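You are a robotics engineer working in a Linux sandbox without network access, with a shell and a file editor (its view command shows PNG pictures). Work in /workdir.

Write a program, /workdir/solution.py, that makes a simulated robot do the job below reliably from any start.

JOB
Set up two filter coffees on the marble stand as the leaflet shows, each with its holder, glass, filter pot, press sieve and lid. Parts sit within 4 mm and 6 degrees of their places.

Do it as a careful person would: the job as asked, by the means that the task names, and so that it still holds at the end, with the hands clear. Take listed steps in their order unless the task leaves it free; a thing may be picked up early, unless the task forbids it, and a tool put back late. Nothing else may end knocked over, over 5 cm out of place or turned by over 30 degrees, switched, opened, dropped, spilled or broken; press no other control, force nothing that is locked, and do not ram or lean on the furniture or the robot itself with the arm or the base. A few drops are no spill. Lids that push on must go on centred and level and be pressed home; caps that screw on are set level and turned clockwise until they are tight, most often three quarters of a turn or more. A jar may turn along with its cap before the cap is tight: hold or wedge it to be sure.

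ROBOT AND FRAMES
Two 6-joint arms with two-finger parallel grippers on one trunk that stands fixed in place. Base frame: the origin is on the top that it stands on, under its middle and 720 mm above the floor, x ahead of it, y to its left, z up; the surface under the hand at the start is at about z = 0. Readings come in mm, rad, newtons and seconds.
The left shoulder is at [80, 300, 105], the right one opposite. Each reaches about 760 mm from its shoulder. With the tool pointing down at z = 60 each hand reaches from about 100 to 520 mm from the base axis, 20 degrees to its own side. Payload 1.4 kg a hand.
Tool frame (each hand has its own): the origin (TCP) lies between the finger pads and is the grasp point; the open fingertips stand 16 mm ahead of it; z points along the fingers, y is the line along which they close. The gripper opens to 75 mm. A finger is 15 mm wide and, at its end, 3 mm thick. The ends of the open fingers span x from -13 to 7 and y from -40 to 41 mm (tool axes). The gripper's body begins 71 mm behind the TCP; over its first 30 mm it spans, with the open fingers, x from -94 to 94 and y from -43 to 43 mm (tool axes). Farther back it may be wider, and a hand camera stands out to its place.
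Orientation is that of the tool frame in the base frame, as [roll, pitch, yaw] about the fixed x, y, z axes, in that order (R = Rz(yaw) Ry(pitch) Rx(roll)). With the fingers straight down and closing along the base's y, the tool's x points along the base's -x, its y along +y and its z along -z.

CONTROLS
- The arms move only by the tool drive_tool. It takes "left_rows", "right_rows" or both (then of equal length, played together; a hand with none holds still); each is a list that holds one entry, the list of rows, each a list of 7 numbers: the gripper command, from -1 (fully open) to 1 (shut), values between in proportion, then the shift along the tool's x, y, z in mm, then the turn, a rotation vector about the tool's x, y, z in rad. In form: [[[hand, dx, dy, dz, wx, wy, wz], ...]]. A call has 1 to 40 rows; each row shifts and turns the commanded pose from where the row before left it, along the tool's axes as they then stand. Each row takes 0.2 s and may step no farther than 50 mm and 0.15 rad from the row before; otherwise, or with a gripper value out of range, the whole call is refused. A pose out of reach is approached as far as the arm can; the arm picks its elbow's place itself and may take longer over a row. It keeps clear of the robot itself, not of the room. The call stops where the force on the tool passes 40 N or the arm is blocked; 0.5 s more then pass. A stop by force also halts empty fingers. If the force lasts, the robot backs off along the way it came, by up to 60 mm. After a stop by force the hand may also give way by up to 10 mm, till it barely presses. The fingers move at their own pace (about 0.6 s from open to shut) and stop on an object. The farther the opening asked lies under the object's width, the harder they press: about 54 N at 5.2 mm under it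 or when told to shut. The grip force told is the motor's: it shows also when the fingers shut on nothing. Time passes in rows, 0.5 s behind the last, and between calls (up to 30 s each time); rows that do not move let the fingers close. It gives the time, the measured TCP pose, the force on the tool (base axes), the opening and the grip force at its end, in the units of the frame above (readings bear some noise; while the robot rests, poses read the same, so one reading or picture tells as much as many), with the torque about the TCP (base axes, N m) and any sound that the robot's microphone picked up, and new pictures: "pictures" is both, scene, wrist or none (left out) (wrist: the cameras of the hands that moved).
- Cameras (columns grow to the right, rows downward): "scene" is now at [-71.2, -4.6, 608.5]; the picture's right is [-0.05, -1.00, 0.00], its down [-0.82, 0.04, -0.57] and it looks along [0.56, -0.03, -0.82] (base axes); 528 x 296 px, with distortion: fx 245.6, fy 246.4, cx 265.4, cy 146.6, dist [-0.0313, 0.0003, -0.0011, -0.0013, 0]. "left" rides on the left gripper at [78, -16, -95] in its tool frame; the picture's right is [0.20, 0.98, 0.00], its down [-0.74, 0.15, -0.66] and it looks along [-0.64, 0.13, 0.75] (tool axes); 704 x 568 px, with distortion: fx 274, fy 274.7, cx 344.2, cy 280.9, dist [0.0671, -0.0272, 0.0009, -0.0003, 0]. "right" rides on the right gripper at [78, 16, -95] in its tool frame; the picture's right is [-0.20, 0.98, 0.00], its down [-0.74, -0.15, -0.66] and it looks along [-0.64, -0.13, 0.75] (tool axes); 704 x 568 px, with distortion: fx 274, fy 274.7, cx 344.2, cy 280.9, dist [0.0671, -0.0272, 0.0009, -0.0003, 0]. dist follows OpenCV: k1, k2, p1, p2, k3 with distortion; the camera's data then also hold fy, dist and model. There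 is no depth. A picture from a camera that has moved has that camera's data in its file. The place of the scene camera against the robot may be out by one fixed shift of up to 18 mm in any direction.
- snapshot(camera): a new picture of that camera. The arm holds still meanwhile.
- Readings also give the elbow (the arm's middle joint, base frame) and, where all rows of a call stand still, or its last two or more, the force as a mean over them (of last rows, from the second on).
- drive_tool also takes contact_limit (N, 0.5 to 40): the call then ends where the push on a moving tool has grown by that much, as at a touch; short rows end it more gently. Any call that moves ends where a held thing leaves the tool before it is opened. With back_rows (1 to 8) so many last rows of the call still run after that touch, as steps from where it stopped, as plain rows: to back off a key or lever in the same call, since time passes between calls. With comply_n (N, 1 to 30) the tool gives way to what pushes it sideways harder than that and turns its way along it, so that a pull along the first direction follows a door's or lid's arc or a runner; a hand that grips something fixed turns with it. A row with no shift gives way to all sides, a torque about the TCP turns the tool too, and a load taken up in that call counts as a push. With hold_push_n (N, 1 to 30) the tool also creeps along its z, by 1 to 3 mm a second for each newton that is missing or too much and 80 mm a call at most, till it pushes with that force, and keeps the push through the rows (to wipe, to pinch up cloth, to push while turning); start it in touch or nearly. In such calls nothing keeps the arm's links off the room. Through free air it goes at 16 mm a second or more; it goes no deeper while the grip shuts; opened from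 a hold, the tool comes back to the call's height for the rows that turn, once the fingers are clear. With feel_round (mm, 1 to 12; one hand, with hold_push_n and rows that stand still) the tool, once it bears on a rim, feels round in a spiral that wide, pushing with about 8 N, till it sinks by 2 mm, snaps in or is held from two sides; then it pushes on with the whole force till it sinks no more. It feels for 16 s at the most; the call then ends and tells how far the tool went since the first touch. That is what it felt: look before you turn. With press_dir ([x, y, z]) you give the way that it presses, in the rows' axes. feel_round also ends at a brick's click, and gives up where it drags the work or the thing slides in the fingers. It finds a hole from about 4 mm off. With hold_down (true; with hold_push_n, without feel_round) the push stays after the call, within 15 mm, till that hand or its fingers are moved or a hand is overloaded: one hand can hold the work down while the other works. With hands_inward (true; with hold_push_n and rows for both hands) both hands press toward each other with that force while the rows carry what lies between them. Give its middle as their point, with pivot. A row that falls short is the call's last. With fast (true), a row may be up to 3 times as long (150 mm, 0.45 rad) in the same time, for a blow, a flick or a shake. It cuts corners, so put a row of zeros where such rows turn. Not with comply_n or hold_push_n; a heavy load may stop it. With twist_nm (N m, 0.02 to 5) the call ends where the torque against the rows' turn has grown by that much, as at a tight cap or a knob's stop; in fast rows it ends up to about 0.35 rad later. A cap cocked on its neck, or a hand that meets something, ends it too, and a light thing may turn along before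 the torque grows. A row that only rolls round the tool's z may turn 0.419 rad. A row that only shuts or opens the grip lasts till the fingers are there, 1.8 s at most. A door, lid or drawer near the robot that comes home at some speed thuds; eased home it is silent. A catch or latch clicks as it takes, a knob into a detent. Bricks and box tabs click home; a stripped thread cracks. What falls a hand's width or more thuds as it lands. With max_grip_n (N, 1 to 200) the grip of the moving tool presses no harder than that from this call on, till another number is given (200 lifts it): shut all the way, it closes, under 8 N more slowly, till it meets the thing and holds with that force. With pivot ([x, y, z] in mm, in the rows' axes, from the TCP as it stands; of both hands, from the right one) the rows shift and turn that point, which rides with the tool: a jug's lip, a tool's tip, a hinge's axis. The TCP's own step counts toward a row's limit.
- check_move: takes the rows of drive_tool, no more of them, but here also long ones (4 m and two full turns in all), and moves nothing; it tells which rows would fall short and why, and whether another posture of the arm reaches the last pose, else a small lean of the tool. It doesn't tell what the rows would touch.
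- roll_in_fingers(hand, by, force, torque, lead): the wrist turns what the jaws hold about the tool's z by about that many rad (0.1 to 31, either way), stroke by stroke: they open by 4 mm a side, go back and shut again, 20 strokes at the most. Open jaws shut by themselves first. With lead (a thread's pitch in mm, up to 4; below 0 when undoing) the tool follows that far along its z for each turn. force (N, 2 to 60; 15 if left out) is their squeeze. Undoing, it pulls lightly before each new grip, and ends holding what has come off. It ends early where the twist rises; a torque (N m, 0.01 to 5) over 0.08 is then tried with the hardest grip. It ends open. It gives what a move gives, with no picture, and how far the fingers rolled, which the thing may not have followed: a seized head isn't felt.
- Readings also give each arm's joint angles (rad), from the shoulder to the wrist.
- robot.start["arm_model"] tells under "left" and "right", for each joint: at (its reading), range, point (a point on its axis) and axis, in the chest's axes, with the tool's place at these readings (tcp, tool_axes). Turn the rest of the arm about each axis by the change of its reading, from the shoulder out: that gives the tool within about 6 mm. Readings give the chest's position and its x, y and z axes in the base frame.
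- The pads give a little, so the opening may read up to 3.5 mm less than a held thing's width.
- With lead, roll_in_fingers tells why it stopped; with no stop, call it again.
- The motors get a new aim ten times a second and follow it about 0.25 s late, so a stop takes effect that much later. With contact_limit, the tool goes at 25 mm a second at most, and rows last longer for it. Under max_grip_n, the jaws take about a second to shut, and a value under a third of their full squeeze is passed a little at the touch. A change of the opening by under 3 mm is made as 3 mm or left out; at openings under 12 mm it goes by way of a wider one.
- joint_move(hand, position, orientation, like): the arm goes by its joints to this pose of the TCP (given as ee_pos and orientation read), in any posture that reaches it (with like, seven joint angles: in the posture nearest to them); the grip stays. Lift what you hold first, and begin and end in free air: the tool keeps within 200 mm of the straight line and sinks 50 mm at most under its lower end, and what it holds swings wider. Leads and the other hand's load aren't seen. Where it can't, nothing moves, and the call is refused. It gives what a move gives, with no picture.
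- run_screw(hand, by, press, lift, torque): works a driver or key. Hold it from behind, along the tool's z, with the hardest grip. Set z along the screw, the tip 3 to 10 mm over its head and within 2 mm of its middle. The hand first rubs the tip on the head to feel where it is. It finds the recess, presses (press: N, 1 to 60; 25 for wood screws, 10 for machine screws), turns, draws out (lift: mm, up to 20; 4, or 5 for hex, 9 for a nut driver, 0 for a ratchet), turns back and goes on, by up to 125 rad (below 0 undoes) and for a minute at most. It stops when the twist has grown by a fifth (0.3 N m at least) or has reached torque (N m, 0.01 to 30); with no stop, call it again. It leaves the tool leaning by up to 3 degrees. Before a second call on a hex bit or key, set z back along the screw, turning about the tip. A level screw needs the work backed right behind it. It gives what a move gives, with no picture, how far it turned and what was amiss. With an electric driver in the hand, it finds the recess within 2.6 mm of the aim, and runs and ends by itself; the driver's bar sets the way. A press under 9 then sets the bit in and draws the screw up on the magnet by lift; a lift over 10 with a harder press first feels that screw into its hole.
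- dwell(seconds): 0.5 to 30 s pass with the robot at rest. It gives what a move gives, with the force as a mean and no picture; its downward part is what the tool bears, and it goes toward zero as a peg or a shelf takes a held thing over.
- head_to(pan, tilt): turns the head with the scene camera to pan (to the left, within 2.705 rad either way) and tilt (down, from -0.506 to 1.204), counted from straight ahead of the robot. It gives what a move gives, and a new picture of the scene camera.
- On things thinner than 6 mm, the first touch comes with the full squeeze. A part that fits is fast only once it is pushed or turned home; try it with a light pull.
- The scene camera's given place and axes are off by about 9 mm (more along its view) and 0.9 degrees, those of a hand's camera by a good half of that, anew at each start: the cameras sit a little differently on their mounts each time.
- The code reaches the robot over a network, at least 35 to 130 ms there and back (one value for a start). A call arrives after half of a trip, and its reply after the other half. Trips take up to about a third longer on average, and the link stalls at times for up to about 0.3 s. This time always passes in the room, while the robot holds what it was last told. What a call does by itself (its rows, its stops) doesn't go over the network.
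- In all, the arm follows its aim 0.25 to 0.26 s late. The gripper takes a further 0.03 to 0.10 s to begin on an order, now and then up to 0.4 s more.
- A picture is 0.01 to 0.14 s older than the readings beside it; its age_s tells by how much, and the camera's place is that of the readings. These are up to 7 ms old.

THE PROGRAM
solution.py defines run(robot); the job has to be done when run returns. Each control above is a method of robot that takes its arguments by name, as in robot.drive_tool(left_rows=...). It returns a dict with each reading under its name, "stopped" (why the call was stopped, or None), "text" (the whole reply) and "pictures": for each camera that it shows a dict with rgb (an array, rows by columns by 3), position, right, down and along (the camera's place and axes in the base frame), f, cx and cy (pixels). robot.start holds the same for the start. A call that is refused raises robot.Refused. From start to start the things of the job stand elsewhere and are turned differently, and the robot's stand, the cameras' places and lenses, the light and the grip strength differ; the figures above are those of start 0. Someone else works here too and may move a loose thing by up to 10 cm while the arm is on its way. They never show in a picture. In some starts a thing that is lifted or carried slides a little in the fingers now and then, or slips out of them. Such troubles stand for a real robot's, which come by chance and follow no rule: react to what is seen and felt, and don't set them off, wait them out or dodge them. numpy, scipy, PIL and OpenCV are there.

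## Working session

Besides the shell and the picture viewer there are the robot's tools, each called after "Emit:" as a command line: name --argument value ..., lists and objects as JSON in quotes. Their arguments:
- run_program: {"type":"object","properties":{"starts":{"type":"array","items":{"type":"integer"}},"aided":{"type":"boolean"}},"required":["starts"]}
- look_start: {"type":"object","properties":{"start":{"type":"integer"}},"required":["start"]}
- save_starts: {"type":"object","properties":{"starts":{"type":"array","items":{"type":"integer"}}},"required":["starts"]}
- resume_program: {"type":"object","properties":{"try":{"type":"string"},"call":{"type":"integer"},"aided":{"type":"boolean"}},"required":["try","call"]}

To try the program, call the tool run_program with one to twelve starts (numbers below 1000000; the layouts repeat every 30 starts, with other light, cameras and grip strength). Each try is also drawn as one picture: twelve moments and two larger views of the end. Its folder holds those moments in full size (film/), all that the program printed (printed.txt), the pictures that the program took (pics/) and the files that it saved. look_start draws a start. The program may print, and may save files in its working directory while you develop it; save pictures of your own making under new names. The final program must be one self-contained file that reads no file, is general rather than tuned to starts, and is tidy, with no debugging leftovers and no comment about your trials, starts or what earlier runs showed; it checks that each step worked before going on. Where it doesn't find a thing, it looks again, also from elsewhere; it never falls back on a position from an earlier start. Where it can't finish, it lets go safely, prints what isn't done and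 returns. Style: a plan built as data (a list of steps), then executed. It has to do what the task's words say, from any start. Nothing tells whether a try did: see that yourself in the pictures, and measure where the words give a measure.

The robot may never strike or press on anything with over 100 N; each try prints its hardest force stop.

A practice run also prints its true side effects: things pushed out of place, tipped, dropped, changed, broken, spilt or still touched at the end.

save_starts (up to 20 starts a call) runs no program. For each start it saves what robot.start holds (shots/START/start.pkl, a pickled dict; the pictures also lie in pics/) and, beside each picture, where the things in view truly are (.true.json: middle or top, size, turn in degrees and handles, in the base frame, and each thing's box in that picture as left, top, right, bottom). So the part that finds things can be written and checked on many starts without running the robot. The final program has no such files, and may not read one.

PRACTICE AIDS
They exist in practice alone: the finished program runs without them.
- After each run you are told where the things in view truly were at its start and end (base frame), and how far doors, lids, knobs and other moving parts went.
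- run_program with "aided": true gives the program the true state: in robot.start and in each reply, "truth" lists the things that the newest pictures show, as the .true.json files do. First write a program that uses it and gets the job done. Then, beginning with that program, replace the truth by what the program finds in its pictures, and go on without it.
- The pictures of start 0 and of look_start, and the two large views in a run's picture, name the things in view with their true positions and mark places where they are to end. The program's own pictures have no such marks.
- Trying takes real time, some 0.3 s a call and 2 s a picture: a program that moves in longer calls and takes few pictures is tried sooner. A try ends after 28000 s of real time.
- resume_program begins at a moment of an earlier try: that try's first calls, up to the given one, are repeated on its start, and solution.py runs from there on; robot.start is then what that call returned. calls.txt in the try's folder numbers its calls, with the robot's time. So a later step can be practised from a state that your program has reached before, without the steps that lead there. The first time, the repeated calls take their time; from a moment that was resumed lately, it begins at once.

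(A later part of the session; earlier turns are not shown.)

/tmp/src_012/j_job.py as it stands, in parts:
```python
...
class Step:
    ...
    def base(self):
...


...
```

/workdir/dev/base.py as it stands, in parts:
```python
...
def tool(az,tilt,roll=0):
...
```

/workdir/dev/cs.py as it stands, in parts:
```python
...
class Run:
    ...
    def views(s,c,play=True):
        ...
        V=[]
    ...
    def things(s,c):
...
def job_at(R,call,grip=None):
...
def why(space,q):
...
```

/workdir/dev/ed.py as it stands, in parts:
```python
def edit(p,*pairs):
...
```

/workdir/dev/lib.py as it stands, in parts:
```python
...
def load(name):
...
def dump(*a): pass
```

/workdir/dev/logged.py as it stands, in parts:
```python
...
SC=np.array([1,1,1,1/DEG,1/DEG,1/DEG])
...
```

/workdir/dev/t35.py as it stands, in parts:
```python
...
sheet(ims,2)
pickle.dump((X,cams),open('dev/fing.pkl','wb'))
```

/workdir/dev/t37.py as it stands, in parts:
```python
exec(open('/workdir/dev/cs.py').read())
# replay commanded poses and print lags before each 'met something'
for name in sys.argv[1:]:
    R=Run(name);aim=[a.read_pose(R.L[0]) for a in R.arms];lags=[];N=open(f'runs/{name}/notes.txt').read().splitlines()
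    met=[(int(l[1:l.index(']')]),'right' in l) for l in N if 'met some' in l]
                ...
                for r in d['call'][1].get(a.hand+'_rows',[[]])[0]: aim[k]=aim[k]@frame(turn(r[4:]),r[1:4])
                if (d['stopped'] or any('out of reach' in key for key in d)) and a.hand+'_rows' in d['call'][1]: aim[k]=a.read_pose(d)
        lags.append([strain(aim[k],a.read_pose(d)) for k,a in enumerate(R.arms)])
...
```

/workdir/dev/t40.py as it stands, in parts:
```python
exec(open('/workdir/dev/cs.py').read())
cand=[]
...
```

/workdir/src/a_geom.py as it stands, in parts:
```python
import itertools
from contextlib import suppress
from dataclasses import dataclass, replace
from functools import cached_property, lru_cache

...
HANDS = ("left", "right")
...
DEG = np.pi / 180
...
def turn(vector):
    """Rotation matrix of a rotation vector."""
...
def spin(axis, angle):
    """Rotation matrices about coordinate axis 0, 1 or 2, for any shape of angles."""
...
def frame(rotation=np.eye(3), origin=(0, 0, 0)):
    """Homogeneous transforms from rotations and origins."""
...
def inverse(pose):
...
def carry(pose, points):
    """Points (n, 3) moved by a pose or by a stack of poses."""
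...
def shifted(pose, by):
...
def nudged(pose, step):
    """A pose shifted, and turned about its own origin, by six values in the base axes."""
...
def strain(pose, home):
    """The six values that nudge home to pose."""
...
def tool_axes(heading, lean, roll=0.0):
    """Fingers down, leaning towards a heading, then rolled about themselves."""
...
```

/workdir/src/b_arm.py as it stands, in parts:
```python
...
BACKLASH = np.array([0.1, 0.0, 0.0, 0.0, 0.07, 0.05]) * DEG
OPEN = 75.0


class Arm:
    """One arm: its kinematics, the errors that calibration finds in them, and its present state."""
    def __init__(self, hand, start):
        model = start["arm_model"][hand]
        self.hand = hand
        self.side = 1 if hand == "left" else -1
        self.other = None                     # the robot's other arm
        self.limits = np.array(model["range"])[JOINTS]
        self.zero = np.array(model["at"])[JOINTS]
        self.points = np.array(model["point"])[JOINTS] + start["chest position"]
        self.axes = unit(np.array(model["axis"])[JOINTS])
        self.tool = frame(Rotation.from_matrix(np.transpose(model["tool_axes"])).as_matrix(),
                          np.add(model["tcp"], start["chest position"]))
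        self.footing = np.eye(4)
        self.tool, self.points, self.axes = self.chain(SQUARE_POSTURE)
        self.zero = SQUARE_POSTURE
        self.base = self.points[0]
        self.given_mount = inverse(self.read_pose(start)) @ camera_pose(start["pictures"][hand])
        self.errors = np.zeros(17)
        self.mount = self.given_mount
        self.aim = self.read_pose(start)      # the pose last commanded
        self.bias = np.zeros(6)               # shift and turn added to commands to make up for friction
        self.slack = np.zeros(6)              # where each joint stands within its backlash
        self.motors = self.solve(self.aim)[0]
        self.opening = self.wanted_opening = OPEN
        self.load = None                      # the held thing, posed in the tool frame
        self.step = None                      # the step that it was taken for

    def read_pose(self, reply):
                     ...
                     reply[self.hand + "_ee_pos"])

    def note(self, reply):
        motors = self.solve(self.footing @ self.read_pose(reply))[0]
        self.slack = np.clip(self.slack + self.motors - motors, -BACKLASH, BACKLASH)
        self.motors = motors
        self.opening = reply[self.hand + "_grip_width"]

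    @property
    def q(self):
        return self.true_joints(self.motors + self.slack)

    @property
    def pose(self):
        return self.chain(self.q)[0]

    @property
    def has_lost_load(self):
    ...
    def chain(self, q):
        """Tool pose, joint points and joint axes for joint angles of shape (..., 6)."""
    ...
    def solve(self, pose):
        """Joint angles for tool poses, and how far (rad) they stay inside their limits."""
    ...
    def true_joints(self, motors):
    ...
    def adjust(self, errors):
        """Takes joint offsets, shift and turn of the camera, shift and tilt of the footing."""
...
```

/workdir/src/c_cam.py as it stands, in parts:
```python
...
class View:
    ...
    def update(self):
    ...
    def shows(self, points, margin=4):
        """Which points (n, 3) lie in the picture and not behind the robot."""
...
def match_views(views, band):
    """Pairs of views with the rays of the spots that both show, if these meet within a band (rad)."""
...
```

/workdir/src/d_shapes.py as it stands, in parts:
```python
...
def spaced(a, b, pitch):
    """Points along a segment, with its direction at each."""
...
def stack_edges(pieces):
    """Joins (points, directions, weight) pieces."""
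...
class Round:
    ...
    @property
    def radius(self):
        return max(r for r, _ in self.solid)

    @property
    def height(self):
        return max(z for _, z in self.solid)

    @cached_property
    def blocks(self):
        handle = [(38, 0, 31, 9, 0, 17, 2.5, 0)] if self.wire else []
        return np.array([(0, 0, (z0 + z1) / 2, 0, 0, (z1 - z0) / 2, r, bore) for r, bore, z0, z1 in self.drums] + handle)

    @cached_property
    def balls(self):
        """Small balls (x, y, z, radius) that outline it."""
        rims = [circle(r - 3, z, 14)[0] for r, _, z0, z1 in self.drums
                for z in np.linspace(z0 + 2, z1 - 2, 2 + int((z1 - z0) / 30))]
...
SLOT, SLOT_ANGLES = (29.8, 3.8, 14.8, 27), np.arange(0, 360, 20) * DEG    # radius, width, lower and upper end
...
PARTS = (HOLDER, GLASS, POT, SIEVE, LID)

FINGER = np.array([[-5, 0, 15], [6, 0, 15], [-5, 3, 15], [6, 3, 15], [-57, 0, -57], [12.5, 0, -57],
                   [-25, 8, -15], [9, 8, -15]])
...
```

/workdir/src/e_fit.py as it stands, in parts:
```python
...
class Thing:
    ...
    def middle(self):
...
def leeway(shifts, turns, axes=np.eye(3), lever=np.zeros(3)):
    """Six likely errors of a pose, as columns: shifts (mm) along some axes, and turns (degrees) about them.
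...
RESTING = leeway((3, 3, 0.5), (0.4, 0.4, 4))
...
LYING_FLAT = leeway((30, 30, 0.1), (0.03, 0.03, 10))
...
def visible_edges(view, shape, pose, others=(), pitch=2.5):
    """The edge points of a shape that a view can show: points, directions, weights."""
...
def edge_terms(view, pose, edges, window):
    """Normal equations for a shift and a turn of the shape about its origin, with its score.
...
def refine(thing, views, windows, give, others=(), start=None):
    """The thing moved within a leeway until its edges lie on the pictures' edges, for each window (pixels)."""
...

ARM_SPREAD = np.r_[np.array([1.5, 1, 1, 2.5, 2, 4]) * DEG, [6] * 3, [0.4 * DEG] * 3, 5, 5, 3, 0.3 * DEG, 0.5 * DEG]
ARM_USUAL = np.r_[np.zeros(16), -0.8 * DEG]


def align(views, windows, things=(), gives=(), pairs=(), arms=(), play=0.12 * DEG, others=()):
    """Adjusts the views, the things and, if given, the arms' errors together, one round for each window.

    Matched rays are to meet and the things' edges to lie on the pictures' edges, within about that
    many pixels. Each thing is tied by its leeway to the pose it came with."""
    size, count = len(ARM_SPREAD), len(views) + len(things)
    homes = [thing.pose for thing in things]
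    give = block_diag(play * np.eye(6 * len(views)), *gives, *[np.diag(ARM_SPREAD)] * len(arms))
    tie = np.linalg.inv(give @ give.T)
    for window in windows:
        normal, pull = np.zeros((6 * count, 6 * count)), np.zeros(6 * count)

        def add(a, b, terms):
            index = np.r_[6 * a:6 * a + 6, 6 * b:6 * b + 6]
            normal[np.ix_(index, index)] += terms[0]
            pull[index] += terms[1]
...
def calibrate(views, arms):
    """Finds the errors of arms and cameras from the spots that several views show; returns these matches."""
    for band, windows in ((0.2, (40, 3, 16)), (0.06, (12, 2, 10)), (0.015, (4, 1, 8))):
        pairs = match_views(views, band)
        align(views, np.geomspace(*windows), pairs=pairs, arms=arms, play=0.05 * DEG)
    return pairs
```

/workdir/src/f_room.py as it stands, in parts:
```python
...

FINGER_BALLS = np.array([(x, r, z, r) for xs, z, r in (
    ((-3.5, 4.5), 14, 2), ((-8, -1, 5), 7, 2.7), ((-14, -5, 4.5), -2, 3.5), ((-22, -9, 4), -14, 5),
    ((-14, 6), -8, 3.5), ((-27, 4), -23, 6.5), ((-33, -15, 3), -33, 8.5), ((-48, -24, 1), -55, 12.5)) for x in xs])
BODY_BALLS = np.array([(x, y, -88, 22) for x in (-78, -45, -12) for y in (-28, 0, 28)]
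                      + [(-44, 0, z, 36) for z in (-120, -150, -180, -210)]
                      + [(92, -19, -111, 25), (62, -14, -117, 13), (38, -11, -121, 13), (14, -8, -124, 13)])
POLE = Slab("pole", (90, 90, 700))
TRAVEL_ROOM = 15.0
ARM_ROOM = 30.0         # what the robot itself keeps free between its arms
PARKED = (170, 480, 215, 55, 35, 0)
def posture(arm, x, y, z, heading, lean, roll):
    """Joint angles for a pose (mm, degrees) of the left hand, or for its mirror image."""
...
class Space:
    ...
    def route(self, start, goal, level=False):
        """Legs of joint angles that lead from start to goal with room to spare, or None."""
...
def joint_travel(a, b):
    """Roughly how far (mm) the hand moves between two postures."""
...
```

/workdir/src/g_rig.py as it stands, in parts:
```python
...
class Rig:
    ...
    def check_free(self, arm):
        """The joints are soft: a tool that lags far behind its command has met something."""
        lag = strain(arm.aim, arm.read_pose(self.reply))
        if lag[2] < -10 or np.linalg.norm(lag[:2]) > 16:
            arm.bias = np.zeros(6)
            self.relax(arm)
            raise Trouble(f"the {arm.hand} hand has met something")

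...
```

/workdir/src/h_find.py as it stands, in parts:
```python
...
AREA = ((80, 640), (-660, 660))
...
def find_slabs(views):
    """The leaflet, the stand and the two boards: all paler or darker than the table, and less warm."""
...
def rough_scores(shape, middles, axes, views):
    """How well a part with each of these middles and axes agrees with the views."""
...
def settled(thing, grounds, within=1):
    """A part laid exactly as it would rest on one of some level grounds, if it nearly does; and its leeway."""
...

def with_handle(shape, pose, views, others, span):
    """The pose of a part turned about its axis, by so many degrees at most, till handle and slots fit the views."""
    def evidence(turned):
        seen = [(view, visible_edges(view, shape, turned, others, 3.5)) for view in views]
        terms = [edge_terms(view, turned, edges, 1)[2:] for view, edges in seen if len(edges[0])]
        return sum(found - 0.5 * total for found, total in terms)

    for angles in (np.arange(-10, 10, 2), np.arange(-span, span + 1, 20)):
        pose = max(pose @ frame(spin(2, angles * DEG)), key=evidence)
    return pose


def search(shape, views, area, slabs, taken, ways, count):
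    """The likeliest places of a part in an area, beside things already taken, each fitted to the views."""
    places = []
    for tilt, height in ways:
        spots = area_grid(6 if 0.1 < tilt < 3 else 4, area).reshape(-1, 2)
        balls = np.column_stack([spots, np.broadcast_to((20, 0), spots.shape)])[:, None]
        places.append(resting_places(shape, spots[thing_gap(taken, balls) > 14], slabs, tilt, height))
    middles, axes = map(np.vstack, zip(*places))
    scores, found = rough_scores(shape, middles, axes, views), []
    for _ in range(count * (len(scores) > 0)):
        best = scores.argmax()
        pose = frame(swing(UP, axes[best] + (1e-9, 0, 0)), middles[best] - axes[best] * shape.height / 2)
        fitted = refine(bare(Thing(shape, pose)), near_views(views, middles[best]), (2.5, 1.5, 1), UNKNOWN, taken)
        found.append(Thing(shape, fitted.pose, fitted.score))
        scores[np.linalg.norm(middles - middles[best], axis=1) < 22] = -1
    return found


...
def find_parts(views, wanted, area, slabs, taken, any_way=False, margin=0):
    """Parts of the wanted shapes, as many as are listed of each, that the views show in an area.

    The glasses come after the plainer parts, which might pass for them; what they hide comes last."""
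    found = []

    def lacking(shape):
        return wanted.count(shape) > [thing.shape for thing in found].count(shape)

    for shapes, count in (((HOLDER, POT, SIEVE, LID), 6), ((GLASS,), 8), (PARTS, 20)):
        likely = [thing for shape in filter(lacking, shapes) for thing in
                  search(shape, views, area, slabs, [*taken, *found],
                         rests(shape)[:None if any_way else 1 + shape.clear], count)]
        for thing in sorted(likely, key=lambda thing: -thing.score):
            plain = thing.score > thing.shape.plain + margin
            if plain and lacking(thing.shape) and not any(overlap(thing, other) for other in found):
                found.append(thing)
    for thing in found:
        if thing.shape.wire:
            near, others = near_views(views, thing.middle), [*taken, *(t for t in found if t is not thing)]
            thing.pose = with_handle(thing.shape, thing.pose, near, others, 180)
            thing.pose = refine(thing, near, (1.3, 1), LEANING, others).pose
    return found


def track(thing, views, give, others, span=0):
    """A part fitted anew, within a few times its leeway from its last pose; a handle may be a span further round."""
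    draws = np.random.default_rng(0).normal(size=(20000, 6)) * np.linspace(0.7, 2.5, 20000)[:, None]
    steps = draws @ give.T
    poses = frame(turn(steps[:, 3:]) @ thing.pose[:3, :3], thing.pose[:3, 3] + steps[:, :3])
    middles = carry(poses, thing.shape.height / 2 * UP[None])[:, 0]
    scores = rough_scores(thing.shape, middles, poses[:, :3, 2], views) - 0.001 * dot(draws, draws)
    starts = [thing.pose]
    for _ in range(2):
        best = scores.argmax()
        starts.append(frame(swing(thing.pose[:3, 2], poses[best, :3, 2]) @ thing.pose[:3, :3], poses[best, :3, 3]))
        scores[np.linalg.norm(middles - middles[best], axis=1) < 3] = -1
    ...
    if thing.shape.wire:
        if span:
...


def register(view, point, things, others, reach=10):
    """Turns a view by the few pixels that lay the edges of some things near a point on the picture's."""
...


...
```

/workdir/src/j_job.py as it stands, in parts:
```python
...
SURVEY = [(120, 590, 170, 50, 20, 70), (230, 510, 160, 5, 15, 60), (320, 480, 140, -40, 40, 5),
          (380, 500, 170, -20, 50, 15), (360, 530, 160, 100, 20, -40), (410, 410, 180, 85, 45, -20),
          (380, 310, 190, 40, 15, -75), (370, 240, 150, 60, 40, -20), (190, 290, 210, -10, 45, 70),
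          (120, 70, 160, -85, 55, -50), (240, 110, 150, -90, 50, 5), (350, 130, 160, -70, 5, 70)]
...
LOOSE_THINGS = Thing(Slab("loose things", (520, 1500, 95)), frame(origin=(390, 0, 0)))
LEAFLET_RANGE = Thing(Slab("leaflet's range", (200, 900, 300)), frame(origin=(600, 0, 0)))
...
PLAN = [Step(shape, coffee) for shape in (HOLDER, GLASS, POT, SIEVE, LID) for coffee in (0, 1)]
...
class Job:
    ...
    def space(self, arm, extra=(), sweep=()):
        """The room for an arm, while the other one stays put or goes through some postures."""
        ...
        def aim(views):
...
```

View /workdir/v/a.png

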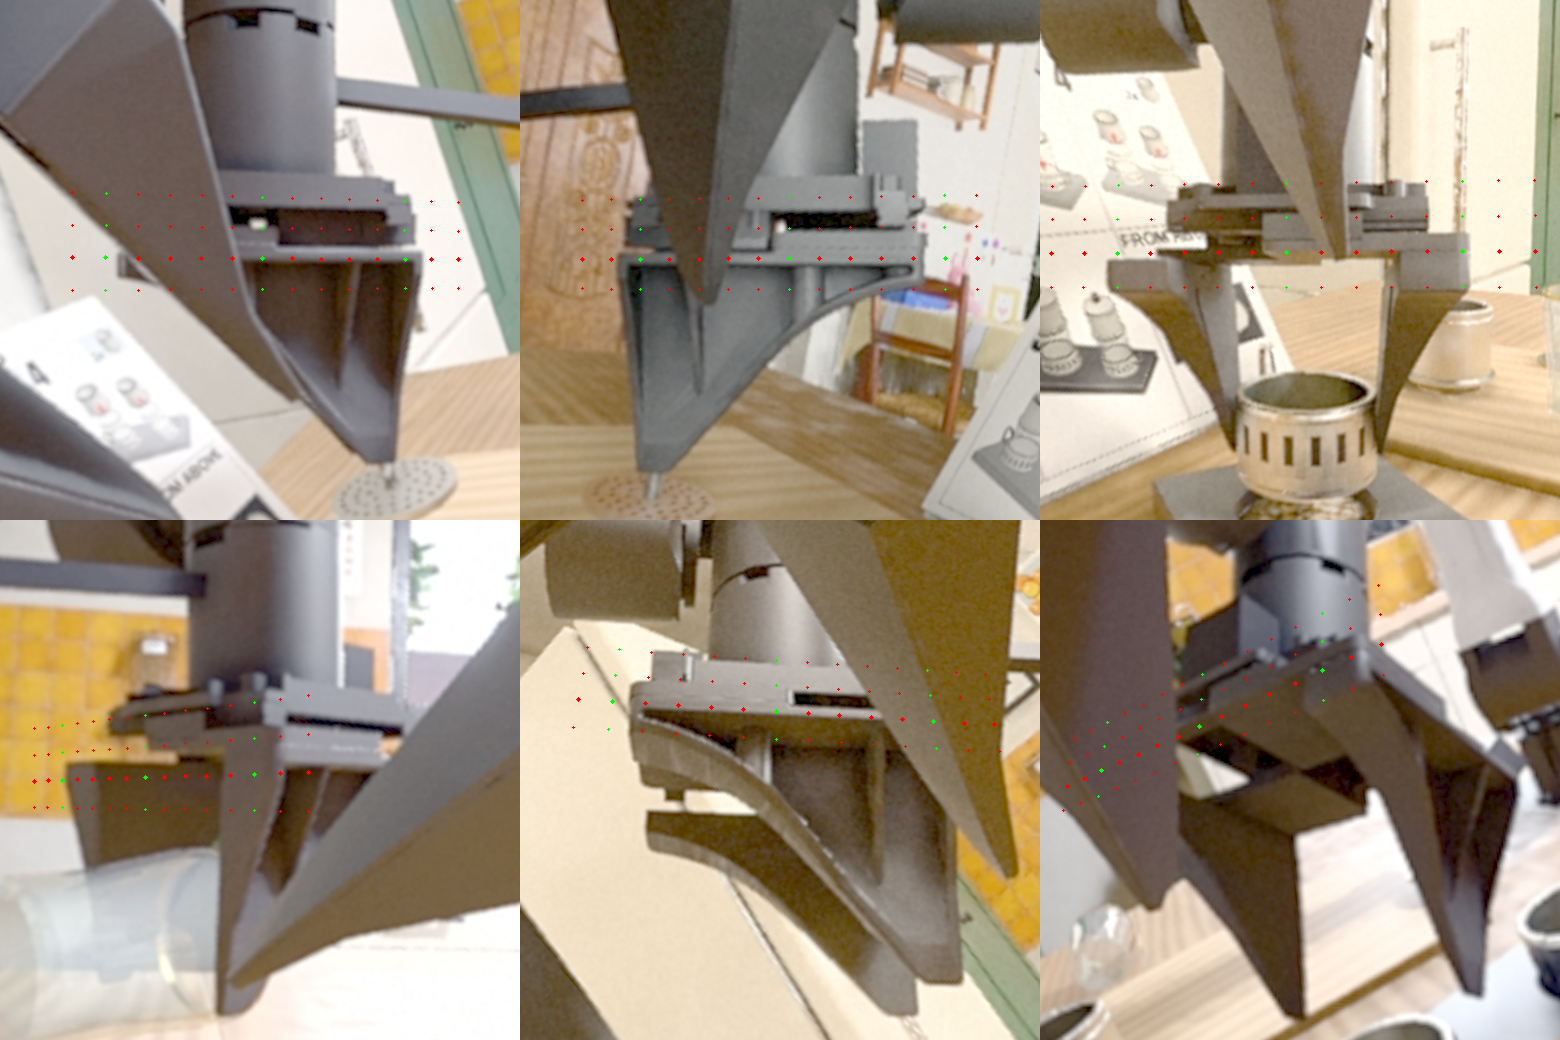

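```bash
cd /workdir; cat > dev/t41.py <<'E'
exec(open('/workdir/dev/cs.py').read())
for name in sys.argv[1:]:
    R=Run(name);aim=[a.read_pose(R.L[0]) for a in R.arms];lags=[];N=open(f'runs/{name}/notes.txt').read().splitlines()
    for a in R.arms: a.adjust(np.zeros(17))
    num=lambda l:int(l[1:l.index(']')])
    met=[(num(l),'right' in l) for l in N if 'met some' in l];down={num(l) for l in N if ' down ' in l or 'lowered' in l}
    for i,d in enumerate(R.L):
        if i:
            for k,a in enumerate(R.arms):
                for r in d['call'][1].get(a.hand+'_rows',[[]])[0]: aim[k]=aim[k]@frame(turn(r[4:]),r[1:4])
                if (d['stopped'] or any('out of reach' in key for key in d)) and a.hand+'_rows' in d['call'][1]: aim[k]=a.read_pose(d)
        lags.append([(a.solve(aim[k])[0]-a.solve(a.read_pose(d))[0])/DEG for k,a in enumerate(R.arms)])
    for k in (0,1):
        A=np.abs([lags[i][k] for i in range(1,len(lags)) if i not in down and not any(0<=c-i<4 for c,_ in met) and HANDS[k]+'_rows' in R.L[i]['call'][1] and 40>len(R.L[i]['call'][1][HANDS[k]+'_rows'][0])>1])
        print(name,k,'95%',np.percentile(A,95,axis=0),'max',A.max(0))
    for c,k in met: print('    met',c,lags[c-3][k],lags[c-2][k],lags[c-1][k])
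    print('    pressed',np.abs([max(lags[num(l)-1],key=lambda x:np.abs(x).max()) for l in N if 'lowered' in l]).max(1))
E
cat > dev/t42.py <<'E'
exec(open('/workdir/dev/cs.py').read())
rng=np.random.default_rng(1);real={};null={}
for name in sys.argv[1:]:
    R=Run(name)
    for c in R.C:
        if c['kind']!='sight': continue
        V=R.views(c);slabs,parts=R.things(c);th=parts[c['step']];others=[*slabs,*[p for p in parts.values() if p is not th]];real.setdefault(th.shape.name,[]).append(th.score)
        for d in (rng.uniform(12,30),rng.uniform(30,90)):
            f=Thing(th.shape,shifted(th.pose,d*spin(2,rng.uniform(0,7))[:,0]))
            if not V[0].shows(f.middle[None])[0]: continue
            t=track(f,V,RESTING,others)
            if np.linalg.norm(t.middle-th.middle)>5: null.setdefault(th.shape.name,[]).append((round(float(t.score),2),int(d)))
for k in real: print(k,'real',np.sort(real[k])[:6],'null',sorted(null.get(k,[]))[::-1][:8],len(null.get(k,[])))
E
export OMP_NUM_THREADS=1; python dev/t41.py 013_start9 013_start3 013_start5 013_start19 013_start6 013_start7;  (python dev/t42.py 013_start9 013_start3 013_start7 > /tmp/a.txt 2>&1 &  python dev/t42.py 013_start6 013_start5 013_start19 > /tmp/b.txt 2>&1; wait); cat /tmp/a.txt /tmp/b.txt
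```

```text
013_start9 0 95% [0.9  0.92 1.37 1.36 0.55 0.69] max [1.46 1.36 1.76 1.64 0.86 1.2 ]
013_start9 1 95% [0.56 0.72 1.39 1.09 1.72 1.06] max [4.61 1.1  2.49 1.55 4.36 1.53]
    met 240 [-0.08  0.16  1.45 -0.63  1.1  -0.63] [-0.17  0.54  0.79 -0.23  1.32 -0.65] [-0.06  0.6   1.07 -0.58  1.36 -0.55]
    met 248 [-0.1   0.19  1.09 -0.51  1.1  -0.52] [-0.08  0.3   0.88 -0.33  1.13 -0.51] [-0.06  0.4   1.36 -0.82  1.12 -0.65]
    pressed [1.74 2.33 2.78 2.82 1.61 1.34 1.34 2.7  2.12 1.43 4.64 1.46]
013_start3 0 95% [0.43 0.6  0.9  0.6  0.53 0.5 ] max [0.53 0.97 1.77 0.85 0.57 0.67]
013_start3 1 95% [0.56 0.52 0.56 0.73 0.77 0.61] max [1.58 0.61 0.86 1.23 1.12 1.16]
    met 150 [ 0.82  0.7   1.14 -1.49 -0.85 -0.07] [ 1.17  1.11  1.33 -2.07 -0.97 -0.06] [ 1.68  2.08  2.16 -3.14 -1.88 -0.56]
    pressed [1.25 1.86 1.12 2.83 1.62 1.11 0.88 1.48 1.18 1.47 0.76]
013_start5 0 95% [0.53 0.71 0.8  0.52 0.59 0.77] max [0.7  0.87 1.06 1.11 0.67 0.91]
013_start5 1 95% [0.83 0.74 0.7  0.84 1.16 0.94] max [1.15 2.05 0.84 1.49 1.43 1.27]
    met 265 [ 0.95  0.95  0.87 -1.34 -0.55  0.59] [ 1.35  1.55  1.1  -1.43 -0.64  0.6 ] [ 1.52  2.03  1.35 -1.07 -0.71  0.66]
    pressed [1.61 1.52 1.92 0.99 3.03 3.09 1.11]
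013_start19 0 95% [0.69 0.53 0.72 0.71 0.77 0.72] max [2.12 0.67 1.48 1.09 1.48 2.  ]
013_start19 1 95% [0.54 0.63 0.62 0.95 0.53 0.49] max [0.66 0.79 0.79 1.2  1.6  0.9 ]
    met 48 [-0.01  0.09  0.   -0.17  0.22  0.02] [-0.01 -0.17  0.53 -0.64 -0.04 -0.39] [-0.72  1.63  2.79 -8.69  3.15 -1.29]
    pressed [2.07 2.73 2.93 2.81 3.64 1.04 2.33 1.07]
013_start6 0 95% [0.55 0.62 0.88 0.72 0.52 0.57] max [0.83 0.96 1.53 0.96 0.82 1.31]
013_start6 1 95% [0.45 0.52 0.7  0.66 0.5  0.47] max [0.7  0.69 1.06 0.83 0.58 0.69]
    pressed [1.24 1.95 0.7  0.84 0.73 1.04 1.21 1.17 1.43 0.83 1.45]
013_start7 0 95% [0.59 0.86 0.78 0.81 0.58 0.58] max [1.69 1.21 1.36 1.34 1.12 1.64]
013_start7 1 95% [0.81 0.84 1.25 0.72 0.58 0.68] max [1.2  1.05 1.48 0.98 0.77 0.92]
    pressed [1.08 1.81 2.45 0.53]
holder real [0.55 0.63 0.65 0.66 0.67 0.67] null [(0.48, 17), (0.42, 21), (0.34, 23), (0.31, 20), (0.3, 14), (0.29, 46), (0.28, 24), (0.28, 21)] 27
glass real [0.45 0.48 0.51 0.54 0.56 0.61] null [(0.49, 23), (0.39, 21), (0.39, 16), (0.35, 25), (0.32, 21), (0.19, 71), (0.18, 60), (0.18, 52)] 23
pot real [0.83 0.84 0.84 0.85 0.86 0.87] null [(0.4, 27), (0.35, 27), (0.19, 30), (0.18, 56), (0.16, 66), (0.16, 59), (0.14, 78), (0.11, 46)] 10
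sieve real [0.51 0.72 0.73 0.73 0.75 0.75] null [(0.22, 19), (0.17, 55), (0.17, 30), (0.17, 18), (0.15, 22), (0.15, 18), (0.13, 28), (0.12, 44)] 28
lid real [0.75 0.76 0.77 0.78 0.82 0.82] null [(0.24, 14), (0.15, 20), (0.12, 16), (0.1, 45), (0.09, 41), (0.09, 18), (0.08, 26), (0.06, 22)] 14
holder real [0.51 0.55 0.56 0.58 0.58 0.6 ] null [(0.57, 18), (0.43, 14), (0.41, 13), (0.36, 27), (0.35, 17), (0.34, 23), (0.31, 21), (0.23, 87)] 25
glass real [0.43 0.46 0.47 0.51 0.53 0.56] null [(0.61, 12), (0.59, 22), (0.59, 18), (0.36, 19), (0.28, 23), (0.27, 29), (0.26, 29), (0.26, 22)] 34
pot real [0.63 0.65 0.81 0.83 0.85 0.86] null [(0.41, 76), (0.26, 23), (0.21, 61), (0.14, 26), (0.09, 81), (0.09, 33), (0.08, 60), (0.07, 44)] 8
sieve real [0.76 0.77 0.83 0.85] null [(0.15, 79), (0.14, 30), (0.08, 27), (0.04, 81)] 4
lid real [0.69 0.7  0.82 0.83] null [(0.19, 55), (0.18, 85), (0.14, 87), (0.14, 24), (0.13, 26), (0.09, 46), (0.05, 28), (0.05, 27)] 8
```

```bash
cd /workdir; python - <<'E'
import sys;sys.path.insert(0,'dev');from ed import edit
import pickle,numpy as np
X,_=pickle.load(open('dev/fing.pkl','rb'))
print([(tuple(np.round(X[i]+a*(X[j]-X[i]),2).tolist()),tuple(np.round(X[i]+b*(X[j]-X[i]),2).tolist())) for i,j,a,b in [(0,1,.01,.97),(2,3,.08,.94),(3,4,.03,.96)]])
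edit('src/a_geom.py',("from contextlib import suppress\n","from contextlib import suppress\nfrom copy import copy\n"))
edit('src/c_cam.py',("    @cached_property\n    def tones","    @property\n    def tones"))
edit('src/d_shapes.py',(("FINGER = np","PALM ="),'''FINGER = np.array([[-5, 0, 15], [6, 0, 15], [-5, 3, 15], [6, 3, 15], [-57, 0, -57], [8, 0, -57],
                   [-25, 8, -15], [8, 8, -15]])
FINGER_ROOT = np.array([[-25, 0, -15], [8, 0, -15], [-25, 8, -15], [8, 8, -15], [8, 23, -50], [-57, 23, -50],
                        *itertools.product((-93, 8), (0, 23), (-58, -70))])
FINGER_OUTLINE = (((-38.25, 0.72, -27.12), (-6.68, 0.09, 13.65)), ((6.77, 2.91, 11.88), (6.96, 6.88, -11.05)),
                  ((6.97, 7.62, -13.76), (7.12, 21.92, -48.08)))     # the edges that the hand's own camera sees
'''))
edit('src/e_fit.py',(("ARM_SPREAD = ","ARM_USUAL"),'''def fit_mount(arm, views):
    """Finds how a camera sits on its gripper, from the outline of the open fingers in the mean of its views."""
    blend = copy(views[0])
    blend.rgb = np.mean([view.rgb for view in views], 0)
    outline = np.array(FINGER_OUTLINE) + (0, OPEN / 2, 0)
    edges = stack_edges([(*spaced(a, b, 1), 1.0) for a, b in (*outline, *outline * (1, -1, 1))])
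    give, pose = leeway((4, 4, 4), (0.35, 0.35, 0.35), lever=(blend.tool - blend.pose)[:3, 3]), blend.tool
    tie = np.linalg.inv(give @ give.T)
    for window in np.geomspace(16, 1, 30):
        normal, pull, evidence, total = edge_terms(blend, pose, edges, window)
        pose = nudged(pose, np.linalg.solve(normal + tie, pull - tie @ strain(pose, blend.tool)))
    say(f'mount {evidence/total:.2f} {strain(inverse(pose)@blend.pose,arm.mount)*SC}')  #dev
    if evidence > 0.6 * total:
        arm.given_mount = inverse(pose) @ blend.pose
        arm.spread[6:12] = [0.5] * 3 + [0.15 * DEG] * 3
        arm.adjust(arm.errors)
    for view in views:
        view.update()


'''),("ARM_USUAL = np.r_[np.zeros(16), -0.8 * DEG]\n\n\n",""),
("*[np.diag(ARM_SPREAD)] * len(arms))","*(np.diag(arm.spread) for arm in arms))"),
('''returns these matches."""
''','''returns these matches."""
    for arm in arms:
        fit_mount(arm, [view for view in views if view.arm is arm])
'''))
edit('src/b_arm.py',("OPEN = 75.0\n","""ARM_USUAL = np.r_[np.zeros(16), -0.8 * DEG]     # the errors that Arm.adjust takes, and how much they vary
ARM_SPREAD = np.r_[np.array([1.5, 1, 1, 2.5, 2, 4]) * DEG, [4] * 3, [0.35 * DEG] * 3, 5, 5, 3, 0.3 * DEG, 0.5 * DEG]
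OPEN = 75.0
"""),("        self.errors = np.zeros(17)\n","        self.errors, self.spread = np.zeros(17), ARM_SPREAD.copy()\n"))
edit('src/f_room.py',(("FINGER_BALLS = ","POLE ="),'''FINGER_BALLS = np.array([(x, r, z, r) for xs, z, r in (
    ((-3.5, 4.5), 14, 2), ((-8, -1, 4.5), 7, 2.7), ((-14, -5, 3.5), -2, 3.5), ((-22, -9, 2), -14, 5),
    ((-14, 3.5), -8, 3.5), ((-27, 1), -23, 6.5), ((-36, -17, -1), -33, 8.5), ((-50,), -45, 10),
    ((-72, -28, -4), -57, 11.5)) for x in xs] + [(x, y, -57, 5) for x in (-89, 3) for y in (5, 19)])
BODY_BALLS = np.array([(x, y, -88, 22) for x in (-78, -45, -12) for y in (-28, 0, 28)]
                      + [(-44, 0, z, 36) for z in (-120, -150, -180, -210)]
                      + [(92, -19, -111, 25), (62, -14, -117, 13), (38, -11, -121, 13), (14, -8, -124, 13)])
'''))
edit('src/g_rig.py',("""        if lag[2] < -10 or np.linalg.norm(lag[:2]) > 16:
""","""        if lag[2] < (-10 if self.reply[arm.hand + "_ft_force"][2] > 4 else -18) or np.linalg.norm(lag[:2]) > 16:
"""))
edit('src/h_find.py',("""    scores, found = rough_scores(shape, middles, axes, views), []
    for _ in range(count * (len(scores) > 0)):
""","""    scores, found = np.zeros(len(middles)), []
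    for first in range(0, len(middles), 30000):
        block = slice(first, first + 30000)
        scores[block] = rough_scores(shape, middles[block], axes[block], views)
    for _ in range(count * (len(scores) > 0)):
"""),
(("def with_handle","def search"),'''def with_handle(shape, pose, views, others):
    """The pose of a part turned about its axis till the slots, and then the handle, fit the views."""
    def evidence(turned, beyond):
        seen = [(view, visible_edges(view, shape, turned, others, 3)) for view in views]
        seen = [(view, [values[edges[0][:, 0] > beyond] for values in edges]) for view, edges in seen]
        terms = [edge_terms(view, turned, edges, 1)[2:] for view, edges in seen if len(edges[0])]
        return sum(found - 0.35 * total for found, total in terms)

    pose = max(pose @ frame(spin(2, np.arange(-10, 10, 2) * DEG)), key=lambda turned: evidence(turned, -np.inf))
    poses = pose @ frame(spin(2, SLOT_ANGLES))
    return poses[np.argmax([evidence(turned, shape.radius + 2.5) for turned in poses] + 6 * (SLOT_ANGLES == 0))]


'''),("near, others, 180)","near, others)"),
(("def track","    draws"),'''def track(thing, views, give, others):
    """A part fitted anew, within a few times its leeway from its last pose; a handle may be anywhere round it."""
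'''),
(("    if thing.shape.wire:\n        if span","def register"),'''    best = max(fits, key=lambda fit: fit.score - 0.002 * np.sum(np.linalg.solve(give, strain(fit.pose, thing.pose)) ** 2))
    if not thing.shape.wire:
        return best
    turned = inverse(best.pose) @ with_handle(thing.shape, best.pose, views, others)
    return refine(Thing(thing.shape, thing.pose @ turned), views, (1.5, 1), give, others, best.pose @ turned)


'''))
E
sed -i 's/^from copy import copy$/from copy import copy/' src/a_geom.py
cat > dev/t43.py <<'E'
exec(open('/workdir/dev/cs.py').read())
# reference calibrations from survey and work views, and the survey calibration's residual against them
def say(*a,level=1): pass
def fresh(R,V):
    for a in R.arms: a.adjust(ARM_USUAL)
    for v in V: v.play=np.zeros(6);v.update()
def spot(p): return carry(p,np.array([[0,0,180.]]))[0]
def resid(R,W,ref):
    X=np.array([spot(a.chain(a.true_joints(m))[0]@a.mount) for a,m in W]);Y=np.array([spot(p) for p in ref])
    x,y=(X-X.mean(0))[:,:2]@[1,1j],(Y-Y.mean(0))[:,:2]@[1,1j];Q=spin(2,np.angle(np.sum(y*x.conj())));d=(X-X.mean(0)*(1,1,0))@Q.T+Y.mean(0)*(1,1,0)-Y
    return f'rms {np.sqrt((d**2).mean(0))} max {np.abs(d).max(0)}'
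for name in sys.argv[1:]:
    R=Run(name);c0=R.C[0];V=R.views(c0,False);arms=R.arms;fresh(R,V)
    P=calibrate(V,arms);S=find_slabs(V);align(V,np.geomspace(4,0.9,10),S[1:],[LYING_FLAT]*3,P,arms);e1=[a.errors for a in arms];s1=np.array([s.score for s in S[1:]])
    F=find_parts(V,list(PARTS)*2,AREA,S[1:],S[:2]);f1=np.mean([f.score for f in F])
    T=[settled(f,(0,10)) for f in F];F=[t[0] for t in T];align(V,np.geomspace(3,0.9,8),S[1:]+F,[LYING_FLAT]*3+[t[1] for t in T],P,arms);e2=[a.errors for a in arms];f2=np.mean([f.score for f in F])
    f=f'runs/{name}/ref.pkl'
    if not os.path.exists(f):
        W=[]
        for c in R.C[1:]:
            for v in R.views(c,False):
                if all(u.arm is not v.arm or joint_travel(u.motors,v.motors)>60 for u in W): W.append(v)
        W=W[:40];A=V+W
        for a,e in zip(arms,e2): a.adjust(e)
        for v in A: v.update()
        for band,w in ((0.04,(8,2,8)),(0.015,(3,1,8))):
            P=match_views(A,band);align(A,np.geomspace(*w),pairs=P,arms=arms,play=0.08*DEG)
        align(A,np.geomspace(3,0.9,10),S[1:],[LYING_FLAT]*3,P,arms,play=0.15*DEG)
        pickle.dump(([(arms.index(v.arm),v.motors) for v in W],[v.pose for v in W],[a.errors for a in arms]),open(f,'wb'))
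    W,ref,e3=pickle.load(open(f,'rb'));W=[(arms[k],m) for k,m in W];print(name,len(W),s1,len(F),f'{f1:.2f} {f2:.2f}')
    for t,E in (('slabs',e1),('parts',e2),('ref',e3)):
        for a,e in zip(arms,E): a.adjust(e)
        print('   ',t,resid(R,W,ref),flush=True)
E
export OMP_NUM_THREADS=1; (python dev/t43.py 013_start19 013_start3 013_start7 012_start0 > /tmp/a.txt 2>&1 &  python dev/t43.py 013_start6 013_start5 013_start9 012_start4 > /tmp/b.txt 2>&1; wait); cat /tmp/a.txt /tmp/b.txt
```

```text
[((-38.25, 0.72, -27.11), (-6.67, 0.09, 13.65)), ((6.77, 2.91, 11.88), (6.96, 6.89, -11.05)), ((6.98, 7.62, -13.76), (7.12, 21.91, -48.08))]
013_start19 40 [0.65 0.59 0.58] 9 0.65 0.67
    slabs rms [1.96 1.42 2.96] max [4.08 4.55 7.14]
    parts rms [0.97 0.84 2.38] max [1.85 2.02 5.47]
    ref rms [0.32 0.43 0.75] max [1.03 0.88 1.96]
013_start3 40 [0.88 0.58 0.63] 10 0.67 0.67
    slabs rms [0.62 0.61 1.96] max [1.81 1.68 5.83]
    parts rms [0.48 0.56 1.98] max [0.99 1.73 6.15]
    ref rms [0.33 0.34 0.6 ] max [0.76 1.11 1.91]
013_start7 22 [0.87 0.7  0.71] 10 0.70 0.68
    slabs rms [0.39 0.37 1.11] max [0.92 0.79 2.68]
    parts rms [0.41 0.35 0.99] max [0.9  1.18 2.65]
    ref rms [0.39 0.37 0.62] max [0.94 1.27 1.23]
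012_start0 39 [0.91 0.6  0.67] 10 0.68 0.66
    slabs rms [0.85 0.5  1.53] max [1.9  1.26 2.65]
    parts rms [0.73 0.53 1.37] max [1.7  1.25 2.43]
    ref rms [0.42 0.32 0.52] max [1.24 0.66 1.26]
013_start6 40 [0.87 0.62 0.66] 10 0.69 0.69
    slabs rms [0.56 0.98 1.92] max [1.69 3.18 3.83]
    parts rms [0.42 1.01 1.64] max [1.58 3.52 3.64]
    ref rms [0.34 0.5  0.68] max [1.   1.54 1.59]
013_start5 40 [0.87 0.7  0.73] 10 0.68 0.63
    slabs rms [0.61 1.05 0.72] max [1.53 1.81 2.02]
    parts rms [0.49 0.66 0.91] max [1.26 1.58 2.02]
    ref rms [0.37 0.43 0.61] max [0.8  1.21 1.64]
013_start9 40 [0.89 0.64 0.69] 9 0.74 0.72
    slabs rms [0.58 0.64 1.31] max [1.19 1.33 2.47]
    parts rms [0.67 0.54 1.26] max [1.4  1.32 2.68]
    ref rms [0.46 0.46 0.84] max [1.05 1.1  2.24]
012_start4 40 [0.88 0.67 0.72] 10 0.72 0.70
    slabs rms [0.78 0.54 1.24] max [2.01 1.31 2.38]
    parts rms [0.76 0.59 1.09] max [1.85 1.86 2.15]
    ref rms [0.32 0.37 0.43] max [0.63 1.15 0.98]
```

```bash
cd /workdir; cat > dev/t44.py <<'E'
src=open('/workdir/dev/t43.py').read();exec(src[:src.index('for name in')])
for name in sys.argv[1:]:
    R=Run(name);c0=R.C[0];V=R.views(c0,False);arms=R.arms;fresh(R,V)
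    P=calibrate(V,arms);S=find_slabs(V);S0=[s.pose for s in S];e0=[a.errors for a in arms]
    U=[v for c in R.C[1:] for v in R.views(c,False) if v.tool[2,3]>110 and v.opening>25]
    W,ref,e3=pickle.load(open(f'runs/{name}/ref.pkl','rb'));W=[(arms[k],m) for k,m in W];print(name)
    for K in (0,2,4):
        X=[]
        for a in arms:
            for _ in range(K):
                own=[u for u in U if u.arm is a]
                if own: X.append(max(own,key=lambda u:min(np.linalg.norm((u.motors-v.motors)[1:4]) for v in V+X if v.arm is a)))
        A=V+X
        for a,e in zip(arms,e0): a.adjust(e)
        for v in A: v.play=np.zeros(6);v.update()
        for s,p in zip(S,S0): s.pose=p
        for band,w in ((0.04,(8,2,8)),(0.015,(3,1,8))):
            P=match_views(A,band);align(A,np.geomspace(*w),pairs=P,arms=arms,play=0.05*DEG)
        align(A,np.geomspace(5,0.9,16),S[1:],[LYING_FLAT]*3,P,arms)
        print('   ',K,resid(R,W,ref),sum(len(p[2]) for p in P),np.array([s.score for s in S[1:]]),[int(np.hypot(*(v.tool[:2,3]-v.arm.base[:2]))) for v in X],flush=True)
E
export OMP_NUM_THREADS=1; (python dev/t44.py 013_start19 013_start3 012_start0 > /tmp/a.txt 2>&1 &  python dev/t44.py 013_start6 013_start5 013_start9 > /tmp/b.txt 2>&1; wait); cat /tmp/a.txt /tmp/b.txt
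```

```text
013_start19
    0 rms [1.86 1.21 3.32] max [3.57 2.68 7.35] 1208 [0.8  0.62 0.58] []
    2 rms [1.16 0.7  2.53] max [2.45 1.53 6.42] 1636 [0.63 0.63 0.6 ] [575, 394, 452, 213]
    4 rms [0.5  0.62 1.14] max [1.31 1.74 2.61] 2353 [0.8  0.62 0.63] [575, 394, 572, 494, 454, 214, 238, 288]
013_start3
    0 rms [0.61 0.59 1.95] max [1.78 1.59 5.81] 1486 [0.88 0.58 0.63] []
    2 rms [0.51 0.45 1.15] max [1.66 1.38 3.52] 2021 [0.8  0.55 0.63] [581, 341, 177, 235]
    4 rms [0.49 0.42 1.02] max [1.79 1.16 3.03] 2581 [0.77 0.57 0.65] [581, 341, 414, 401, 176, 235, 395, 393]
012_start0
    0 rms [0.86 0.55 1.56] max [1.94 1.34 2.68] 1648 [0.91 0.6  0.67] []
    2 rms [0.64 0.46 1.11] max [1.45 1.12 1.81] 2193 [0.81 0.57 0.65] [518, 405, 143, 187]
    4 rms [0.5  0.4  0.85] max [1.31 1.15 1.41] 2812 [0.74 0.57 0.66] [518, 405, 491, 405, 143, 188, 170, 404]
013_start6
    0 rms [0.56 0.99 1.93] max [1.67 3.15 3.83] 1493 [0.87 0.62 0.66] []
    2 rms [0.41 0.78 1.28] max [1.18 2.82 2.69] 1965 [0.81 0.63 0.63] [522, 387, 470, 441]
    4 rms [0.34 0.69 1.06] max [0.8  2.42 2.34] 2770 [0.75 0.64 0.6 ] [522, 387, 326, 421, 470, 441, 205, 442]
013_start5
    0 rms [0.6  1.06 0.72] max [1.51 1.83 2.04] 1297 [0.87 0.7  0.73] []
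    2 rms [0.41 0.72 0.69] max [1.08 1.41 1.67] 1568 [0.85 0.7  0.74] [639, 529, 502, 174]
    4 rms [0.38 0.59 0.76] max [1.06 1.41 1.73] 2311 [0.81 0.71 0.73] [639, 529, 580, 244, 502, 174, 264, 148]
013_start9
    0 rms [0.67 0.62 1.42] max [1.64 1.3  2.76] 1743 [0.89 0.64 0.69] []
    2 rms [0.57 0.5  1.08] max [1.57 1.1  2.09] 2083 [0.86 0.67 0.66] [640, 514, 498, 489]
    4 rms [0.49 0.46 1.1 ] max [1.2  1.09 2.27] 2796 [0.8  0.68 0.65] [641, 514, 485, 560, 498, 489, 153, 291]
```

```bash
cd /workdir; cat > dev/t45.py <<'E'
exec(open('/workdir/dev/cs.py').read())
R=Run('013_start6');J=job_at(R,13);L,Rr=J.arms;J.lost=set(PLAN);J.slabs=[]
for a in J.arms: a.motors=posture(a,*PARKED);a.slack=np.zeros(6)
for a in J.arms:
    q0=a.q
    for p in eval(sys.argv[1]):
        T=frame(tool_axes(a.side*p[3]*DEG,p[4]*DEG,a.side*p[5]*DEG),(p[0],a.side*p[1],p[2]));q,sp=a.solve(T);S=J.space(a,[LOOSE_THINGS,LEAFLET_RANGE]);r=S.route(q0,q);eye=T@a.mount
        print(a.hand,p,'q',q,f'spare {sp:.2f}',why(S,q),'legs',r and len(r),'eye',eye[:3,3].round(),'look',eye[:3,2]);q0=q
print(np.array([posture(L,*p) for p in SURVEY]))
E
OMP_NUM_THREADS=1 python dev/t45.py "[(440,430,140,10,5,-40),(430,30,150,-20,10,30),(390,-110,140,-60,25,-20),(360,-230,170,-45,55,10),(300,-100,190,-15,30,20)]"
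```

```text
left (440, 430, 140, 10, 5, -40) q [-0.38  0.63  0.96  1.49  1.56  0.5 ] spare 0.05 leaflet's range1 -20 loose things0 27 pole2 99 legs 1 eye [398. 358. 226.] look [ 0.38  0.59 -0.72]
left (430, 30, 150, -20, 10, 30) q [ 0.67  1.02  0.24  1.74  1.61 -0.2 ] spare -1.09 leaflet's range1 -17 loose things0 29 self 31 legs 4 eye [352.  81. 226.] look [ 0.63 -0.45 -0.64]
left (390, -110, 140, -60, 25, -20) q [0.85 1.05 0.24 1.45 1.47 0.18] spare -1.05 loose things0 19 leaflet's range1 19 self 94 legs 1 eye [303. -48. 194.] look [ 0.71 -0.54 -0.45]
left (360, -230, 170, -45, 55, 10) q [1.13 0.77 0.85 0.6  1.83 0.05] spare 0.36 loose things0 37 pole2 73 leaflet's range1 99 legs 1 eye [ 272. -150.  157.] look [ 0.71 -0.69  0.1 ]
left (300, -100, 190, -15, 30, 20) q [1.12 0.82 0.43 1.55 1.93 0.45] spare -0.06 loose things0 72 pole2 74 leaflet's range1 99 legs 1 eye [193. -63. 229.] look [ 0.88 -0.34 -0.33]
right (440, 430, 140, 10, 5, -40) q [-0.37  0.65  0.92  1.49  1.56  0.5 ] spare 0.04 leaflet's range1 -20 loose things0 27 pole2 99 legs 1 eye [ 397. -349.  234.] look [ 0.37 -0.59 -0.72]
right (430, 30, 150, -20, 10, 30) q [ 0.67  1.01  0.24  1.73  1.62 -0.21] spare -1.11 leaflet's range1 -15 loose things0 27 self 34 legs 3 eye [343. -84. 232.] look [ 0.63  0.44 -0.64]
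right (390, -110, 140, -60, 25, -20) q [0.85 1.04 0.24 1.43 1.48 0.17] spare -1.07 loose things0 18 leaflet's range1 21 self 96 legs 1 eye [293.  45. 200.] look [ 0.71  0.54 -0.45]
right (360, -230, 170, -45, 55, 10) q [1.12 0.78 0.85 0.59 1.84 0.03] spare 0.36 loose things0 37 pole2 71 leaflet's range1 99 legs 1 eye [262. 145. 156.] look [0.72 0.68 0.1 ]
right (300, -100, 190, -15, 30, 20) q [1.12 0.82 0.43 1.53 1.95 0.44] spare -0.06 loose things0 72 pole2 72 leaflet's range1 99 legs 1 eye [182.  62. 232.] look [ 0.88  0.33 -0.33]
[[-1.28 -0.21  1.87  1.17  1.46 -1.61]
 [-0.82 -0.21  1.9   1.28  1.42 -1.76]
 [-0.82  0.1   1.73  1.3   0.9  -1.59]
 [-0.77  0.04  1.77  0.89  0.83 -1.2 ]
 [-0.61  0.24  1.45  1.33  1.9   1.81]
 [-0.06  0.2   1.5   1.33  2.35  1.72]
 [-0.06 -0.03  1.64  1.35  1.73  1.93]
 [ 0.44  0.05  1.75  1.29  2.25  1.81]
 [ 1.03 -0.98  2.16  1.41  2.11 -0.52]
 [ 0.92 -0.78  2.46  0.59  1.1   0.55]
 [ 0.49 -0.41  2.2   0.86  0.81 -0.96]
 [ 0.64  0.17  1.53  1.4   1.5  -1.8 ]]
```

```bash
cd /workdir; OMP_NUM_THREADS=1 python dev/t45.py "[(400,60,150,-20,15,20),(370,-110,150,-70,40,-25),(360,-230,170,-45,55,10),(340,-300,160,-70,70,-20),(270,-130,150,-20,45,30),(400,-60,130,-25,65,-10),(410,690,160,0,45,30),(440,600,140,-20,30,0),(300,-40,150,-40,20,0)]" | head -9
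```

```text
left (400, 60, 150, -20, 15, 20) q [ 0.65  0.56  1.03  1.33  1.63 -0.05] spare 0.21 leaflet's range1 8 loose things0 35 pole2 99 legs 2 eye [310. 102. 217.] look [ 0.74 -0.37 -0.56]
left (370, -110, 150, -70, 40, -25) q [0.84 0.55 1.16 0.78 1.31 0.15] spare 0.67 loose things0 29 leaflet's range1 39 pole2 99 legs 2 eye [287. -28. 180.] look [ 0.67 -0.7  -0.24]
left (360, -230, 170, -45, 55, 10) q [1.13 0.77 0.85 0.6  1.83 0.05] spare 0.36 loose things0 37 pole2 73 leaflet's range1 99 legs 1 eye [ 272. -150.  157.] look [ 0.71 -0.69  0.1 ]
left (340, -300, 160, -70, 70, -20) q [1.08 0.78 1.09 0.06 1.43 0.33] spare 0.60 loose things0 3 pole2 83 leaflet's range1 87 legs 1 eye [ 262. -214.  129.] look [ 0.63 -0.73  0.27]
left (270, -130, 150, -20, 45, 30) q [1.29 0.53 1.18 0.91 2.15 0.27] spare 0.62 loose things0 26 pole2 31 leaflet's range1 99 legs 2 eye [167. -69. 160.] look [ 0.84 -0.53 -0.09]
left (400, -60, 130, -25, 65, -10) q [ 0.93  0.22  1.97 -0.1   2.    0.42] spare 1.09 loose things0 -22 leaflet's range1 71 table 73 legs 1 eye [285. -42. 103.] look [ 0.96 -0.18  0.23]
left (410, 690, 160, 0, 45, 30) q [-0.94  0.57  1.1   0.97  0.98 -1.31] spare 0.57 loose things0 36 leaflet's range1 99 pole2 99 legs 3 eye [292. 712. 170.] look [ 0.97 -0.21 -0.09]
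left (440, 600, 140, -20, 30, 0) q [-0.74  0.76  0.76  1.39  1.13 -1.03] spare 0.15 loose things0 29 leaflet's range1 82 pole2 99 legs 1 eye [329. 620. 180.] look [ 0.92 -0.2  -0.33]
left (300, -40, 150, -40, 20, 0) q [0.96 0.45 1.19 1.18 1.64 0.26] spare 0.35 loose things0 38 leaflet's range1 99 pole2 99 legs 3 eye [209.  12. 209.] look [ 0.74 -0.45 -0.49]
```

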